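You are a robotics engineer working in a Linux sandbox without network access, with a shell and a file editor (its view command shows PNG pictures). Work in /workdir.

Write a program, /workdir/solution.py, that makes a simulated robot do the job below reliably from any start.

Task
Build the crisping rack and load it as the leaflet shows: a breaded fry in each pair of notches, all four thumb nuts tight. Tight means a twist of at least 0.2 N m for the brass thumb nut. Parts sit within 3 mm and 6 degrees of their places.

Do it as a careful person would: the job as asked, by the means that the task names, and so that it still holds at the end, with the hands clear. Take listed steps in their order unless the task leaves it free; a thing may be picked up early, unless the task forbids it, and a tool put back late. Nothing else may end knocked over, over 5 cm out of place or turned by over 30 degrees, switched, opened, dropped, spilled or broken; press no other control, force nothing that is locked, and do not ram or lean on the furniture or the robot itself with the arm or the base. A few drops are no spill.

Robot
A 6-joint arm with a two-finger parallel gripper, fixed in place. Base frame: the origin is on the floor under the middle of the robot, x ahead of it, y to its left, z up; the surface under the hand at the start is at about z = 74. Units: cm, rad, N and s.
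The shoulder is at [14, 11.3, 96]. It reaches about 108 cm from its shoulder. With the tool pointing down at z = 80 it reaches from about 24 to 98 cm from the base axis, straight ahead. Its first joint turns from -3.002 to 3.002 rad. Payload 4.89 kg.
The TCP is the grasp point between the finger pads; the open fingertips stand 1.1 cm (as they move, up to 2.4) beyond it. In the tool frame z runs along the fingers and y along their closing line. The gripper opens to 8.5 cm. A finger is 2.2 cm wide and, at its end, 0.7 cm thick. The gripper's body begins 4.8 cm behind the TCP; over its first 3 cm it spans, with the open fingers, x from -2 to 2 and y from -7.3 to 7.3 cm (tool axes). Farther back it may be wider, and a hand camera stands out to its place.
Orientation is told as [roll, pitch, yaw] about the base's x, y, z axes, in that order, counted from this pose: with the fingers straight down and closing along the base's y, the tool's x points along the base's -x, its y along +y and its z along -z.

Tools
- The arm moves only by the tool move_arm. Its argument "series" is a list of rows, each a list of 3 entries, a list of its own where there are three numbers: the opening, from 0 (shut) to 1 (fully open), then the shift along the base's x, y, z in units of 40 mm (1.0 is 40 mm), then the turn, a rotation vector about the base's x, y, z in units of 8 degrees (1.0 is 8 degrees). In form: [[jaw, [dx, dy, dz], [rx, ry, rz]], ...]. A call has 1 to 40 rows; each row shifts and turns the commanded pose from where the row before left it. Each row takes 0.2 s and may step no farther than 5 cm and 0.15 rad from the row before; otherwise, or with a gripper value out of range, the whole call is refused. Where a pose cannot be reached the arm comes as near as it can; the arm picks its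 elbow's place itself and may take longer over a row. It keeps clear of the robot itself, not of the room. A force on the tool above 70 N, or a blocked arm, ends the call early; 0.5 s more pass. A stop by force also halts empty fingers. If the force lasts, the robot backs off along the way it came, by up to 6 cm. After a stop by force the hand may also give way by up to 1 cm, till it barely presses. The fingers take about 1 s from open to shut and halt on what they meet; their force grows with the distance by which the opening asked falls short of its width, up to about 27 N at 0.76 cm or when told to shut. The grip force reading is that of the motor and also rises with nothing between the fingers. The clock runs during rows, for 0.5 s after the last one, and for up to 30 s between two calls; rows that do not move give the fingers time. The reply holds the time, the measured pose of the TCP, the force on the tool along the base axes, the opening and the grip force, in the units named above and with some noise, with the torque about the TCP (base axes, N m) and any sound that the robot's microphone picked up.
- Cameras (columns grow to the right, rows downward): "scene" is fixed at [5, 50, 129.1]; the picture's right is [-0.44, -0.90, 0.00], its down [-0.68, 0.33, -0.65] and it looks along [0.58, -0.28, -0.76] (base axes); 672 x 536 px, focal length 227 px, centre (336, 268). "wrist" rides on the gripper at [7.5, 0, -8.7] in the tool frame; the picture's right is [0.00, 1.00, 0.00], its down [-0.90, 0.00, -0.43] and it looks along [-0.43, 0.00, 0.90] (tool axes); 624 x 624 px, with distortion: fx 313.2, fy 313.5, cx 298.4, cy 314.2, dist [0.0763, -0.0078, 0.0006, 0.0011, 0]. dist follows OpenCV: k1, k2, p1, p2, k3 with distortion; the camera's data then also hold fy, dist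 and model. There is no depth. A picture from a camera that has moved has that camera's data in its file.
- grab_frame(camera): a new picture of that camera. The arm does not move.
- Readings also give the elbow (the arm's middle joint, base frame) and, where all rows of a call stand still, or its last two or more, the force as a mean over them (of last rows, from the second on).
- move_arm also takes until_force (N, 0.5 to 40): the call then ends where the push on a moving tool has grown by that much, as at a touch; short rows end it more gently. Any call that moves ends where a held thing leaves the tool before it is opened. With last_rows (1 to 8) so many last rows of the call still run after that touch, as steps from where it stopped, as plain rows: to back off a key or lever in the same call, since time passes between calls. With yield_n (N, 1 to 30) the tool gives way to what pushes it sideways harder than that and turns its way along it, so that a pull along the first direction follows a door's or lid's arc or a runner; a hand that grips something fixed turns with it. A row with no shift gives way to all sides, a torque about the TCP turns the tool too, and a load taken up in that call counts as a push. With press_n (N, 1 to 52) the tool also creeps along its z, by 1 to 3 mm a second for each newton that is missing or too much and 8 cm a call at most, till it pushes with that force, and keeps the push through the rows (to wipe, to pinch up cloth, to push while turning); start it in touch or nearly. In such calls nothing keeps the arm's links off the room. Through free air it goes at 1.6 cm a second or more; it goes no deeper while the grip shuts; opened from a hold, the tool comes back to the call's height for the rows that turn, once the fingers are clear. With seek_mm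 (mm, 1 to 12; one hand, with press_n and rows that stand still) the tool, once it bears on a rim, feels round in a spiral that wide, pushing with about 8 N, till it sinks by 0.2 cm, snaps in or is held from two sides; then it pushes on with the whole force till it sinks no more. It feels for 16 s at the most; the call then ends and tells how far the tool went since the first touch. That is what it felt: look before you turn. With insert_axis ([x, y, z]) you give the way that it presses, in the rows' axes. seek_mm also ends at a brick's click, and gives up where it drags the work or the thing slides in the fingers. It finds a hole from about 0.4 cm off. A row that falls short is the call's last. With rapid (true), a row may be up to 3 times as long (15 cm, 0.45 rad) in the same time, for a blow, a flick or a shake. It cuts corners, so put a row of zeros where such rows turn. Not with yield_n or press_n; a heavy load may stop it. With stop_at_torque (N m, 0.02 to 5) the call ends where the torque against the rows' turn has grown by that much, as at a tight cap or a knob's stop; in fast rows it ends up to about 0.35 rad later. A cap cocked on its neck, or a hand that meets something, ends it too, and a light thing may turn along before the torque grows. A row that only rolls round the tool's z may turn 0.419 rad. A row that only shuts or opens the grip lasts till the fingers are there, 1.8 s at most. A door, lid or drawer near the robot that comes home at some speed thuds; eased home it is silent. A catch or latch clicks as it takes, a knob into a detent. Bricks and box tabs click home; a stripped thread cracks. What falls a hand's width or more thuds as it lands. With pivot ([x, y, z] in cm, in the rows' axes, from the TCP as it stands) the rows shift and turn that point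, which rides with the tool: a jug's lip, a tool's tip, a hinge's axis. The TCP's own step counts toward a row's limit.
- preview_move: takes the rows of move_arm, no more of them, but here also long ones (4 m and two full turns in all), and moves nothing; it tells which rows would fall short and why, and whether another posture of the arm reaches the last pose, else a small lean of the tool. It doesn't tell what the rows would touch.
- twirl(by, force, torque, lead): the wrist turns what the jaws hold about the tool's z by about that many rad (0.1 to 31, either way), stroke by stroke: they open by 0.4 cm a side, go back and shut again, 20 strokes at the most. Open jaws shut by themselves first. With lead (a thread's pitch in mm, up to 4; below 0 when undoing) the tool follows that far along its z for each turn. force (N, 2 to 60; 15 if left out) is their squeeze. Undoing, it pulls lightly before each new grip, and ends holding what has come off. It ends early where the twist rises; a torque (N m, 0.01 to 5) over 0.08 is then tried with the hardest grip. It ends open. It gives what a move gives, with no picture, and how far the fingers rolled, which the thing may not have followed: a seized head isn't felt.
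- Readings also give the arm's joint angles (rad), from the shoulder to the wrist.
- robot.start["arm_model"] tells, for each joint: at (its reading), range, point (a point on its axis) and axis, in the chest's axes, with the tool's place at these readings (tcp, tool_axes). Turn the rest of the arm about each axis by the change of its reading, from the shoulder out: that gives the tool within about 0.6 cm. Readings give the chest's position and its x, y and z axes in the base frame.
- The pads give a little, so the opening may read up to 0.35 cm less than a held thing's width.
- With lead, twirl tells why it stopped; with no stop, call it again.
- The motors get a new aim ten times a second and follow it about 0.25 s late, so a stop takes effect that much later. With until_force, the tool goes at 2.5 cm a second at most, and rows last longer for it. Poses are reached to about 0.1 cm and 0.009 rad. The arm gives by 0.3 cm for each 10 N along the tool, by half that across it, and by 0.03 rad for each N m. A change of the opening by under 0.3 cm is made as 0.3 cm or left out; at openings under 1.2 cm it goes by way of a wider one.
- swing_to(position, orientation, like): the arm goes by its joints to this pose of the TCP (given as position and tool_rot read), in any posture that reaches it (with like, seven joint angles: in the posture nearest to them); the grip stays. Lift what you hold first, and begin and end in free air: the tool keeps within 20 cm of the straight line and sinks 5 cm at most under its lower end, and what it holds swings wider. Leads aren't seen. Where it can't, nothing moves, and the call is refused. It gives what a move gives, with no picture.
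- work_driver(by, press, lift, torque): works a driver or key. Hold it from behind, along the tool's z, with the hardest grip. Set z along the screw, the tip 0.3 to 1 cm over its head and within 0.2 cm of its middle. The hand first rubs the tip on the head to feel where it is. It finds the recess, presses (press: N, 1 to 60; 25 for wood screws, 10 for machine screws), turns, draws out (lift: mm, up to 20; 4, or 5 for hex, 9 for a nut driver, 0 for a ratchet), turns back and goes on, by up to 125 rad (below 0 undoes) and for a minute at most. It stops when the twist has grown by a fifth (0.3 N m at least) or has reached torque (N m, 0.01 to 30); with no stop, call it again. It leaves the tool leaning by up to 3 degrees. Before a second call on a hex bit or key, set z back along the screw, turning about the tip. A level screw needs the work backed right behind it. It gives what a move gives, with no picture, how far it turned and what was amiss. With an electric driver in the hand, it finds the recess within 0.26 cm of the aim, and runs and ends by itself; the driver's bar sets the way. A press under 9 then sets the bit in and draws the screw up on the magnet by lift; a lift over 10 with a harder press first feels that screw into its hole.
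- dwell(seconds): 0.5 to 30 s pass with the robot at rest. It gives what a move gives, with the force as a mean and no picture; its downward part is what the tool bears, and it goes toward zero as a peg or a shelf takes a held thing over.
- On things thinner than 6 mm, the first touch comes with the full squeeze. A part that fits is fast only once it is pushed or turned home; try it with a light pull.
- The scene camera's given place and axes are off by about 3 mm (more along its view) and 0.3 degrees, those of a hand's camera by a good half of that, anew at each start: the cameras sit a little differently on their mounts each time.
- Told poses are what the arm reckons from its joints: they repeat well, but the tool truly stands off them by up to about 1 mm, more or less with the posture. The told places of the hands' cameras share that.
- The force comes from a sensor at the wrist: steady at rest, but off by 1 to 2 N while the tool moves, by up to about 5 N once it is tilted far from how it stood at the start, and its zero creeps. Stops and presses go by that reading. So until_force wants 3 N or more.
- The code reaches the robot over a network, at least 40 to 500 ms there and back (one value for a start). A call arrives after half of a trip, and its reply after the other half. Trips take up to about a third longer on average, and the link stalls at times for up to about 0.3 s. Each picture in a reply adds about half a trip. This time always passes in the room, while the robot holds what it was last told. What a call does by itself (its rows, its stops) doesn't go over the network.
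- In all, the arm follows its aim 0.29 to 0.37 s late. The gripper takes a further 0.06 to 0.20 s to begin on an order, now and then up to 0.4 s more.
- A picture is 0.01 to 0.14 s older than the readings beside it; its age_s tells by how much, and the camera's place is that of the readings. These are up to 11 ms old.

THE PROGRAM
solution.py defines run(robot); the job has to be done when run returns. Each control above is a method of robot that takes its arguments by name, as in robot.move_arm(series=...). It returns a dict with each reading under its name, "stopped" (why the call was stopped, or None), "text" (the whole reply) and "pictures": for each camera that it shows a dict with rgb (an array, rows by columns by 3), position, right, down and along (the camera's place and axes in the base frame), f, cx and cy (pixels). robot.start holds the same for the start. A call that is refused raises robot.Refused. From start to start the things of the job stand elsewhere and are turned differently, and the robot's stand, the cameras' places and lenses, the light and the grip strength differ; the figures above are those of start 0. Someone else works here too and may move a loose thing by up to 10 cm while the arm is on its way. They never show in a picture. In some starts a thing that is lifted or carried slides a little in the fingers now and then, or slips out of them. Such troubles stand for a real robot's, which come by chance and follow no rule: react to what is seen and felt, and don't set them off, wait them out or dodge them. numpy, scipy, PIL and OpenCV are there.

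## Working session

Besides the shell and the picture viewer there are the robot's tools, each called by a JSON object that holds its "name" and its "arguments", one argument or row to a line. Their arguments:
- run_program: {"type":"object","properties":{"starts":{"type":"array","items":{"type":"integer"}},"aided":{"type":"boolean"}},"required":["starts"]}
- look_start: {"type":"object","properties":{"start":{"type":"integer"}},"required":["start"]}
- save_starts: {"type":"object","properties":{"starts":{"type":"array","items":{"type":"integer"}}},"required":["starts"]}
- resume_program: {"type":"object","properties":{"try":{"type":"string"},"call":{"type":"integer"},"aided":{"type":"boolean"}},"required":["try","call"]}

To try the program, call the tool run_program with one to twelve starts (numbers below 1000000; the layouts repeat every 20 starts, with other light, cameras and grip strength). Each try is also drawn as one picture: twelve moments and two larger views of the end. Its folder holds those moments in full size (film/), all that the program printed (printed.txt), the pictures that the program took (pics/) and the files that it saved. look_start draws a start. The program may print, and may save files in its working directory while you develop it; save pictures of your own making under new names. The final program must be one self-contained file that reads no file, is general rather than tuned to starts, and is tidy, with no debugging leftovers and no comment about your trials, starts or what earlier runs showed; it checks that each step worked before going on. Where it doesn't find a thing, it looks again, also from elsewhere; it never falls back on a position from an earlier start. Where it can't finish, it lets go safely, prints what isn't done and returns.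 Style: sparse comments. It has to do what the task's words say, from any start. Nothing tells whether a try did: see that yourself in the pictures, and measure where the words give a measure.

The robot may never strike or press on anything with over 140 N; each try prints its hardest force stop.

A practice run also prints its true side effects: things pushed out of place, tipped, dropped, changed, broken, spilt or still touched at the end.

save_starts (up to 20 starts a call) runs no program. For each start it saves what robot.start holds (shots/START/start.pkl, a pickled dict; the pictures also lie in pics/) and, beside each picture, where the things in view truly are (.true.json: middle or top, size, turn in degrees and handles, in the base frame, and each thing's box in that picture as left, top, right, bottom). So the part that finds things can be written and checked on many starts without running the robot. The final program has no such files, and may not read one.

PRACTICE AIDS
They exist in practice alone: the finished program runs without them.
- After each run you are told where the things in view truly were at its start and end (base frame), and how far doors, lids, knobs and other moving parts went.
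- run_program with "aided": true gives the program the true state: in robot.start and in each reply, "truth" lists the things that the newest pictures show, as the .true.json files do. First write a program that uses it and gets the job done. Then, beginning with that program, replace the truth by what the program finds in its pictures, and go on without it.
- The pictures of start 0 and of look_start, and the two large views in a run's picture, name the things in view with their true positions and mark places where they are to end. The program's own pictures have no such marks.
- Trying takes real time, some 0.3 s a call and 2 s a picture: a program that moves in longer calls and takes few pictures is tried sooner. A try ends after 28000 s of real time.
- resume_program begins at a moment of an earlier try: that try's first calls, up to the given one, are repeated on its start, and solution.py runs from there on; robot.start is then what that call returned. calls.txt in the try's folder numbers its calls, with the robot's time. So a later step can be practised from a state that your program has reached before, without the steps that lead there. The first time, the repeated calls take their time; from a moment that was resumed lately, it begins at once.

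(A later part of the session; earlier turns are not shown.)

```bash
cd /workdir && sh dev/mk.sh && wc -l solution.py dev/p*.py && cat dev/mk.sh && cat dev/p1_head.py dev/p2a_view.py
```

```text
1432 solution.py
  1432 solution.py
    82 dev/p1_head.py
   215 dev/p2a_view.py
   114 dev/p2b_parts.py
   190 dev/p2c_find.py
   139 dev/p3_arm.py
   608 dev/p4_job.py
    84 dev/p9_dev.py
  2864 total
cd /workdir; cat dev/p1_head.py dev/p2a_view.py dev/p2b_parts.py dev/p2c_find.py dev/p3_arm.py dev/p4*.py > solution.py
[ "$1" = final ] || cat dev/p9_dev.py >> solution.py
python3 -m pyflakes solution.py 2>/dev/null; python3 -c "import ast;ast.parse(open('solution.py').read())"; wc -l solution.py
"""Builds the crisping rack and loads it. Units: cm, rad, N. Poses are 4 x 4 matrices."""
import copy
import itertools

import cv2
import numpy as np
from scipy.spatial import cKDTree
from scipy.spatial.transform import Rotation

TABLE = 74.0
UP = np.array([0.0, 0.0, 1.0])
FINGERS_DOWN = np.diag([-1.0, 1.0, -1.0])
FULL_GAP = 8.5


class Trouble(Exception):
    pass


def pose(p=(0, 0, 0), yaw=0.0, pitch=0.0, roll=0.0):
    T = np.eye(4)
    T[:3, :3] = Rotation.from_euler("xyz", [roll, pitch, yaw]).as_matrix()
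    T[:3, 3] = p
    return T


def tool_pose(p, yaw, lean=0.0):
    """The hand camera looks towards yaw; a positive lean points the fingers that way too."""
    T = pose(p, yaw, -lean)
    T[:3, :3] = T[:3, :3] @ FINGERS_DOWN
    return T


def nudge(v):
    T = np.eye(4)
    T[:3, :3] = Rotation.from_rotvec(v[3:]).as_matrix()
    T[:3, 3] = v[:3]
    return T


def shifted(T, d):
    T = T.copy()
    T[:3, 3] += d
    return T


def at_height(T, z):
    return shifted(T, UP * (z - T[2, 3]))


def apply(T, points):
    return np.asarray(points, float) @ T[:3, :3].T + T[:3, 3]


def inv(T):
    return np.linalg.inv(T)


def unit(v):
    return v / np.maximum(np.linalg.norm(v, axis=-1, keepdims=True), 1e-9)


def heading(a):
    return np.array([np.cos(a), np.sin(a), 0.0])


def wrap(a, period=2 * np.pi):
    return (a + period / 2) % period - period / 2


def yaw_of(T):
    """The turn about the vertical, read from the y axis, which leaning leaves alone."""
    return np.arctan2(-T[0, 1], T[1, 1])


def apart(a, b):
    return float(np.hypot(a[0] - b[0], a[1] - b[1]))


def tip_reach(gap):
    """How far the fingertips stand beyond the TCP."""
    return float(np.interp(gap, [2.5, 3.4, 5.1, 7.0, 8.5], [2.42, 2.36, 2.12, 1.65, 1.12]))


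def box(x, y, z):
    return np.array(list(itertools.product(x, y, z)), float)


def ring(radius, z, centre=(0, 0), n=24):
    a = np.arange(n) * 2 * np.pi / n
    return np.stack([centre[0] + radius * np.cos(a), centre[1] + radius * np.sin(a), np.full(n, z)], 1)


def hand_boxes(gap):
    """Fingers, linkage and palm as (x, y, z) ranges in the tool frame."""
    g, tip = gap / 2, tip_reach(gap)
    half = [((-1.1, 1.1), (g, g + 0.75), (tip - 1.0, tip)),
            ((-1.1, 1.1), (g, g + 1.4), (tip - 4.2, tip - 0.6)),
            ((-1.4, 1.4), (g, g + 3.1), (tip - 6.0, tip - 4.2)),
            ((-2.0, 2.0), (min(g, 2.5), 7.3), (-7.8, tip - 6.0)),
            ((-2.0, 2.0), (0.0, 3.0), (-7.8, -4.8))]
    return half + [(x, (-y[1], -y[0]), z) for x, y, z in half]


LIGHT = np.array([1.0, 1.0, 1.0]) / 3
BLUE = np.array([-1.0, 0.0, 1.0])
RED = np.array([1.0, -1.0, 0.0])
YELLOW = np.array([0.0, 1.0, -1.0])


def camera_pose(picture):
    T = pose(picture["position"])
    axes = np.array([picture["right"], picture["down"], picture["along"]], float).T
    T[:3, :3] = Rotation.from_matrix(axes).as_matrix()
    return T


class View:
    """A white-balanced picture with its camera. Pixels that the hand covers are not free."""

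    def __init__(self, picture, tool=None, gap=FULL_GAP, mount=np.eye(4)):
        self.told = camera_pose(picture)
        self.tool = tool
        self.focal = np.array([picture["f"], picture.get("fy", picture["f"])], float)
        self.centre = np.array([picture["cx"], picture["cy"]], float)
        self.dist = np.array(picture.get("dist", np.zeros(5)), float)
        self.remount(mount)
        rgb = np.asarray(picture["rgb"], np.float32)
        self.size = np.array(rgb.shape[1::-1])
        self.free = np.ones(rgb.shape[:2], np.uint8)
        if tool is not None:
            self.free = self.past([apply(tool, box(*ranges)) for ranges in hand_boxes(gap)]).free
        pixels = rgb[::4, ::4].reshape(-1, 3)
        level = pixels.mean(1)
        grey = pixels[(np.ptp(pixels, axis=1) < 0.3 * level) & (level > 55) & (level < 235)]
        if len(grey) > 500:
            rgb = rgb / np.median(grey / grey.mean(1, keepdims=True), axis=0)
        self.rgb = cv2.GaussianBlur(rgb, (0, 0), 0.7)

    def past(self, solids):
        """This view, less the pixels that these convex solids cover."""
        view, free = copy.copy(self), np.ones_like(self.free)
        for corners in solids:
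            cv2.fillConvexPoly(free, cv2.convexHull(self.project(corners).clip(-2000, 2000).astype(np.int32)), 0)
        view.free = self.free & cv2.erode(free, np.ones((3, 3), np.uint8))
        return view

    def remount(self, mount):
        self.pose = self.told @ mount
        self.eye = self.pose[:3, 3]

    def project(self, points):
        q = (np.asarray(points, float) - self.eye) @ self.pose[:3, :3]
        depth = np.maximum(q[..., 2], 1e-3)
        x, y = (q[..., 0] / depth).clip(-2.5, 2.5), (q[..., 1] / depth).clip(-2.5, 2.5)
        k1, k2, p1, p2, k3 = self.dist
        r = x * x + y * y
        near = np.minimum(r, 3.0)
        gain = 1 + near * (k1 + near * (k2 + near * k3))
        bent = np.stack([x * gain + 2 * p1 * x * y + p2 * (r + 2 * x * x),
                         y * gain + 2 * p2 * x * y + p1 * (r + 2 * y * y)], -1)
        return bent * self.focal + self.centre

    def scale(self, point):
        """Pixels to the centimetre there."""
        return self.focal[0] / np.linalg.norm(np.asarray(point) - self.eye, axis=-1)

    def rays(self, pixels):
        flat = (np.asarray(pixels, float).reshape(-1, 1, 2) - self.centre) / self.focal
        straight = cv2.undistortPoints(flat, np.eye(3), self.dist).reshape(-1, 2)
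        return unit(np.c_[straight, np.ones(len(straight))] @ self.pose[:3, :3].T)

    def hit(self, pixels, z):
        d = self.rays(pixels)
        return self.eye + d * ((z - self.eye[2]) / np.minimum(d[:, 2], -1e-3))[:, None]

    def sample(self, pixels, image=None):
        flat = pixels.reshape(len(pixels), -1, 2).astype(np.float32)
        image = self.rgb if image is None else image
        got = cv2.remap(image, flat[..., 0], flat[..., 1], cv2.INTER_LINEAR, borderMode=cv2.BORDER_REPLICATE)
        return got.reshape(pixels.shape[:-1] + image.shape[2:])

    def shows(self, pixels):
        inside = ((pixels >= 2) & (pixels <= self.size - 3)).all(-1)
        return inside & (self.sample(pixels, self.free) > 0)

    def plan(self, centre, z, width, cell):
        """The plane at height z as seen from straight above, and where it is in view."""
        steps = np.arange(-width / 2, width / 2, cell)
        points = np.stack(np.broadcast_arrays(centre[0] + steps[None], centre[1] + steps[:, None], z), -1)
        pixels = self.project(points)
        return points, self.sample(pixels), self.shows(pixels)


def tint(rgb, cue):
    return rgb @ cue / (2 * rgb @ LIGHT + 30)


def fall(*cues):
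    """An edge test: one of these cues is higher inside."""
    def test(inner, outer):
        return np.max([(inner - outer) @ c for c in cues], 0) / ((inner + outer) @ LIGHT + 30).mean(1, keepdims=True)
    return test


def fade(cue):
    """An edge test that shade doesn't fool: the tint is stronger inside."""
    return lambda inner, outer: tint(inner, cue) - tint(outer, cue)


class Outline:
    """The border of a convex patch or solid, with the test and the least contrast that mark it in a picture."""

    def __init__(self, corners, test, contrast, samples, keep=None, rough=0.05):
        self.corners, self.test, self.contrast = corners, test, contrast
        self.samples, self.keep, self.rough = samples, keep, rough

    def trace(self, view, T):
        """Points on the border as this view has it, with its direction there, in the thing's frame."""
        rays = apply(T, self.corners) - view.eye
        flat = rays[:, :2] / np.maximum(-rays[:, 2:], 0.5)
        order = cv2.convexHull((1000 * flat).astype(np.float32), returnPoints=False)[:, 0]
        order = np.r_[order, order[0]]
        run = np.r_[0, np.cumsum(np.linalg.norm(np.diff(flat[order], axis=0), axis=1))]
        at = np.interp((np.arange(self.samples) + 0.5) / self.samples * run[-1], run, np.arange(len(run)))
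        k = np.minimum(at.astype(int), len(order) - 2)
        sides = np.diff(self.corners[order], axis=0)[k]
        points = self.corners[order[k]] + sides * (at - k)[:, None]
        wanted = self.keep(points, apply(inv(T), view.eye)) if self.keep else slice(None)
        return points[wanted], unit(sides)[wanted]


class Edges:
    """Where a view has the outlines of a thing, searched across them from its supposed pose."""

    def __init__(self, view, outlines, T, reach):
        self.view = view
        steps = np.arange(-np.ceil(reach) - 2, np.ceil(reach) + 3)
        found = []
        for outline in outlines:
            points, along = outline.trace(view, T)
            if not len(points):
                continue
            at = view.project(apply(T, points))
            tangent = unit(view.project(apply(T, points + 0.02 * along)) - at)
            normal = np.stack([-tangent[:, 1], tangent[:, 0]], 1)
            lines = at[:, None] + steps[None, :, None] * normal[:, None]
            colours = view.sample(lines)
            slope = outline.test(colours[:, :-2], colours[:, 2:]) / outline.contrast
            inner = slope[:, 1:-1]
            peak = (inner >= slope[:, :-2]) & (inner >= slope[:, 2:])
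            merit = peak * np.tanh(inner.clip(0) / 3) / (1 + (steps[2:-2] / (0.7 * reach)) ** 2)
            k, row = merit.argmax(1), np.arange(len(at))
            a, b, c = slope[row, k], slope[row, k + 1], slope[row, k + 2]
            offset = steps[k + 2] + (0.5 * (a - c) / np.minimum(a - 2 * b + c, -1e-6)).clip(-0.5, 0.5)
            clear = view.shows(lines)
            seen = clear[:, len(steps) // 2] & clear[row, k + 1] & clear[row, k + 3]
            weight = (merit[row, k] > 0) * (b - 0.4).clip(0, 1)
            rough = np.full(len(at), max(0.9, outline.rough * view.scale(T[:3, 3])))
            found.append(np.c_[points, normal, (at * normal).sum(1) + offset, weight, rough][seen])
        found = np.concatenate(found) if found else np.zeros((0, 8))
        self.points, self.normals = found[:, :3], found[:, 3:5]
        self.lines, self.weights, self.rough = found[:, 5:].T

    def misses(self, T):
        return (self.view.project(apply(T, self.points)) * self.normals).sum(1) - self.lines

    def support(self, T):
        return float(self.weights @ (np.abs(self.misses(T)) < self.rough)), len(self.weights)


def settle(misses, edges, x, spread, slack):
    """Robust least squares from x, with a prior of that spread about zero."""
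    weights, rough = np.concatenate([(e.weights, e.rough) for e in edges], axis=1)
    loose = np.flatnonzero(spread)
    x, prior = x.copy(), 1 / spread[loose] ** 2
    r = misses(x)
    J = np.stack([misses(x + 1e-4 * np.eye(len(x))[k]) - r for k in loose], 1) / 1e-4
    step = np.zeros(len(loose))
    for tolerance in (slack, slack, slack / 2, slack / 2, slack / 3):
        w = weights / (1 + ((r + J @ step) / np.maximum(tolerance, rough)) ** 2) ** 2
        step = -np.linalg.solve((J.T * w) @ J + np.diag(prior), (J.T * w) @ r + prior * x[loose])
    x[loose] += step
    return x


def fit(views, outlines, guess, spread, reach):
    """The pose that lays the outlines on the pictures' edges, the share of them found there and the share in view."""
    x, spread = np.zeros(6), np.asarray(spread, float)
    for share in (1.0, 0.6, 0.3, 0.0):
        T = guess @ nudge(x)
        pixels = [max(2.0, max(share * reach, outlines[0].rough) * view.scale(T[:3, 3])) for view in views]
        edges = [Edges(view, outlines, T, n) for view, n in zip(views, pixels)]
        x = settle(lambda v: np.concatenate([e.misses(guess @ nudge(v)) for e in edges]), edges, x, spread, max(pixels))
    T = guess @ nudge(x)
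    found, seen = np.sum([e.support(T) for e in edges], axis=0)
    return T, found / max(seen, 1), seen / len(views) / sum(len(o.trace(views[0], T)[0]) for o in outlines)
```

```bash
cd /workdir && cat dev/p3_arm.py dev/p9_dev.py
```

```text
class Arm:
    """Turns poses into rows, and keeps track of the commanded pose."""

    def __init__(self, robot):
        self.robot = robot
        self.reply = robot.start
        model = robot.start["arm_model"]
        joints, axes = np.array(model["point"]), np.array(model["axis"])
        self.hub = joints[0] + robot.start["chest position"]
        self.side = abs((joints[5] - joints[0]) @ axes[1])
        flat = joints - np.outer(joints @ axes[1], axes[1])
        self.span = np.linalg.norm(flat[3] - flat[1]) + np.linalg.norm(flat[4] - flat[3])
        self.link = abs((joints[6] - joints[5]) @ axes[5])
        self.stem = abs((model["tcp"] - joints[5]) @ axes[6])
        self.opening = self.gap
        self.forget()

    @property
    def gap(self):
        return self.reply["finger_gap"]

    @property
    def measured(self):
        roll, pitch, yaw = self.reply["tool_rot"]
        T = pose(self.reply["position"], yaw, pitch, roll)
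        T[:3, :3] = T[:3, :3] @ FINGERS_DOWN
        return T

    @property
    def dropped(self):
        return "left the tool" in (self.reply["stopped"] or "")

    def forget(self):
        self.aim = self.measured
        self.agreed = 1

    def polar(self, p):
        d = np.asarray(p)[:2] - self.hub[:2]
        return np.hypot(*d), np.arctan2(d[1], d[0])

    def swing(self, T):
        """The first joint's angle at this pose, and the wrist's place."""
        wrist = T[:3, 3] - T[:3, 2] * self.stem
        r, azimuth = self.polar(wrist)
        return azimuth - np.arcsin(min(1.0, self.side / max(r, 1e-6))), wrist

    def roll(self, T):
        return wrap(yaw_of(T) - self.swing(T)[0])

    def strain(self, T):
        """A cost that favours a mildly turned last joint, and the wrist on the robot's side of the hand."""
        return 0.35 * abs(self.roll(T)) + 0.08 * (self.polar(self.swing(T)[1])[0] - self.polar(T[:3, 3])[0])

    def joints(self, T):
        """Where the two middle joints of the wrist and the forearm's end are at this pose."""
        turn, wrist = self.swing(T)
        across = heading(turn + np.pi / 2)
        knuckle = wrist - self.link * unit(np.cross(T[:3, 2], across))
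        return np.array([wrist, knuckle, knuckle - self.side * across])

    def slack(self, T):
        """How far inside its reach the arm is at this pose; below zero it is outside."""
        wrist, _, forearm = self.joints(T)
        return min(self.span - 1.5 - np.linalg.norm(forearm - self.hub), self.polar(T[:3, 3])[0] - 27.5,
                   self.polar(wrist)[0] - 27.5 - 5 * np.hypot(*T[:2, 2]), 20.0 * (2.95 - abs(self.roll(T))))

    def between(self, A, B, shares):
        """Poses on the way from A to B, which curves round the shoulder and turns as the last joint allows."""
        turn = self.roll(B) - self.roll(A) + wrap(self.swing(B)[0] - self.swing(A)[0])
        a, b = (pose(yaw=-yaw_of(T))[:3, :3] @ T[:3, :3] for T in (A, B))
        tilt = Rotation.from_matrix(b @ a.T).as_rotvec()
        start, end = (np.array([*self.polar(T[:3, 3]), T[2, 3] - self.hub[2]]) for T in (A, B))
        way = []
        for s in shares:
            radius, azimuth, z = start + s * (end - start)
            T = pose(self.hub + radius * heading(azimuth) + z * UP, yaw_of(A) + s * turn)
            T[:3, :3] = T[:3, :3] @ Rotation.from_rotvec(s * tilt).as_matrix() @ a
            way.append(T)
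        return way, np.linalg.norm((end - start) * (1, max(start[0], end[0]), 1)), abs(turn) + np.linalg.norm(tilt)

    def leg(self, A, B, step):
        _, length, turn = self.between(A, B, [])
        rows = max(length / step, turn / 0.13)
        if rows <= 2 or step < 1:
            n = max(1, int(np.ceil(rows)))
            return self.between(A, B, np.arange(1, n + 1) / n)[0]
        pace = np.array([0.4] + [1.0] * int(np.ceil(rows - 0.8)) + [0.4])
        return self.between(A, B, np.cumsum(pace) / pace.sum())[0]

    def series(self, start, way):
        rows = []
        for A, B in zip([start] + way, way):
            turn = Rotation.from_matrix(B[:3, :3] @ A[:3, :3].T).as_rotvec()
            rows.append([min(1.0, self.opening / FULL_GAP), ((B[:3, 3] - A[:3, 3]) / 4).tolist(),
                         (turn / np.radians(8)).tolist()])
        return rows

    def move(self, *goals, step=4.0, opening=None, rest=0, **options):
        """Goes through the goals; tells whether it got to the last."""
        if opening is not None:
            self.opening = opening
        way = []
        for goal in goals:
            way += self.leg(way[-1] if way else self.aim, goal, step)
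        way += [way[-1] if way else self.aim] * rest
        for k in range(0, len(way), 40):
            part = way[k:k + 40]
            start = self.aim
            self.reply = self.robot.move_arm(series=self.series(start, part), **options)
            miss = self.measured[:3, 3] - part[-1][:3, 3]
            twist = Rotation.from_matrix(self.measured[:3, :3] @ part[-1][:3, :3].T).as_rotvec()
            stopped = self.reply["stopped"]
            if stopped and "on the row's line" in stopped and len(goals) == 1:
                line = unit(part[-1][:3, 3] - start[:3, 3])
                self.aim = shifted(part[-1], line * (miss @ line))
                return False
            if stopped or "short" in self.reply["text"] or np.linalg.norm(miss) > 0.8 or np.linalg.norm(twist) > 0.05:
                self.forget()
                return False
            self.aim = part[-1]
            if not options and np.linalg.norm(miss) < 0.3 and goals:
                # Readings scatter about the commanded pose, so their running mean tells it.
                self.agreed = min(self.agreed + 1, 8)
                self.aim = shifted(self.aim, miss / self.agreed)
                self.aim[:3, :3] = Rotation.from_rotvec(twist / self.agreed).as_matrix() @ self.aim[:3, :3]
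        return True

    def grip(self, opening):
        self.move(opening=opening, rest=3)
        return self.gap

    def twirl(self, **options):
        """Tells how far the fingers rolled, and whether the twist stopped them."""
        self.reply = self.robot.twirl(force=15.0, **options)
        self.forget()
        self.opening = self.gap
        return abs(self.reply.get("fingers rolled", 0.0)), "rose" in (self.reply["stopped"] or "")


import time as _time, json as _json, traceback as _tb
_out = open('log.txt', 'w')
_depth = [0]
def _fmt(x):
    if isinstance(x, np.ndarray) and x.shape == (4, 4):
        e = Rotation.from_matrix(x[:3, :3] @ (FINGERS_DOWN if x[2, 2] < 0 else np.eye(3))).as_euler('xyz')
        return '<%.2f %.2f %.2f|%.3f %.3f %.3f>' % (*x[:3, 3], *e)
    if isinstance(x, np.bool_): return str(bool(x))
    if isinstance(x, Thing): return '%s%s' % (x.kind.name, _fmt(x.T))
    if isinstance(x, Kind): return x.name
    if isinstance(x, View): return 'view'
    if isinstance(x, (float, np.floating)): return '%.2f' % x
    if isinstance(x, (list, tuple)): return '(' + ' '.join(_fmt(y) for y in x[:6]) + ')'
    if isinstance(x, np.ndarray): return np.array2string(x, precision=2, suppress_small=True)[:70]
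    return str(x)[:60]
def _log(*a):
    _out.write(' ' * _depth[0] + ' '.join(str(x) for x in a) + '\n'); _out.flush()
def _wrap(cls, name, extra=None, enter=False):
    if not hasattr(cls, name): return
    f = getattr(cls, name)
    def g(self, *a, **k):
        if enter: _log('>', name, *map(_fmt, a))
        _depth[0] += enter
        try: r = f(self, *a, **k)
        finally: _depth[0] -= enter
        _log('<' if enter else '=', name, *([] if enter else map(_fmt, a)), *([k] if k else []), '->', _fmt(r), extra(self) if extra else '')
        return r
    setattr(cls, name, g)
_spent = {}; _known = []
class _Robot:
    def __init__(self, robot): self.r = robot; self.n = 0; self.start = robot.start; self.Refused = robot.Refused; self.pic = 0
    def __getattr__(self, name):
        def call(**k):
            self.n += 1
            t0 = _time.time()
            r = getattr(self.r, name)(**k)
            _spent[name] = _spent.get(name, 0) + _time.time() - t0
            if name == 'twirl' and 'fingers rolled' not in r: _log('KEYS', list(r))
            if name == 'grab_frame':
                _log('#%d' % self.n, 'picture', k['camera'])
                T = r.get('truth') or []
                if isinstance(T, dict): T = T.get('things') or [x for v in T.values() for x in (v.get('things', []) if isinstance(v, dict) else v)]
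                for t in T:
                    key = np.array(t['centre'] + [t['tilt'] / 10])
                    if not any(n == t['name'] and np.abs(key - c).max() < 0.15 for n, c in _known):
                        _known.append((t['name'], key))
                        if self.n > 21: _log('TRUE', t['name'], t['centre'], t['yaw'], t['tilt'])
            elif 'position' in r:
                o = {a: b for a, b in k.items() if a != 'series'}
                notes = [l for l in r['text'].split('\n') if not l.startswith(('time', 'position', 'tool_rot', 'ft_force', 'torque', 'finger_gap', 'grip_force', 'joint', 'elbow', 'chest', 'mean'))]
                _log('#%d' % self.n, name, len(k.get('series', [])), o or '', 't', r['time'], r['position'], r['tool_rot'], 'F', r['ft_force'], 'gap', r['finger_gap'], r['grip_force'], ' | '.join(notes)[:330])
            return r
        return call
_fit = fit
_last = [None]
def fit(*a):
    r = _fit(*a); _last[0] = r
    return r
_best = best_fit
def best_fit(*a):
    r = _best(*a); _last[0] = r
    return r
_sup = lambda j: 'sup %.2f seen %.2f' % _last[0][1:]
for _n in ('fill', 'pick', 'place', 'survey', 'search', 'spot_pan', 'thread_on', 'put_down', 'line_up', 'tighten', 'put_back', 'stand_up', 'check', 'lay', 'withdraw'): _wrap(Job, _n, enter=True)
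_wrap(Job, 'see_held', lambda j: _sup(j) + ' held ' + _fmt(j.held) + ' at ' + _fmt(j.arm.measured @ j.held))
_wrap(Job, 'follow_pan', lambda j: _sup(j) + ' ' + _fmt(j.pan)); _wrap(Job, 'seated', _sup); _wrap(Job, 'lower'); _wrap(Job, 'choose'); _wrap(Job, 'close_in'); _wrap(Job, 'examine')
_take = Job.take_stock
def _t(self, *a, **k):
    r = _take(self, *a, **k); _log('stock', len(r), 'of', ''.join(sorted(t.kind.name[0] for t in self.loose if not t.kind.becomes)), *[_fmt(t) for t in r if t.kind.becomes]); return r
Job.take_stock = _t
_survey = Job.survey
def _s(self):
    _survey(self); _log('mount', _fmt(self.mount), 'pan', _fmt(self.pan), 'leaflet', self.leaflet and _fmt(self.leaflet.frame))
    import pickle; pickle.dump((self.mount, self.pan, self.camera), open('cal.pkl', 'wb'))
    for t in self.loose: _log('  ', _fmt(t), t.sightings)
Job.survey = _s
_run = run
def run(robot):
    t = _time.time()
    try: _run(_Robot(robot))
    except Exception: _log(_tb.format_exc()); print(_tb.format_exc()[-600:])
    _log('real', _time.time() - t, _spent, _time.process_time())
```

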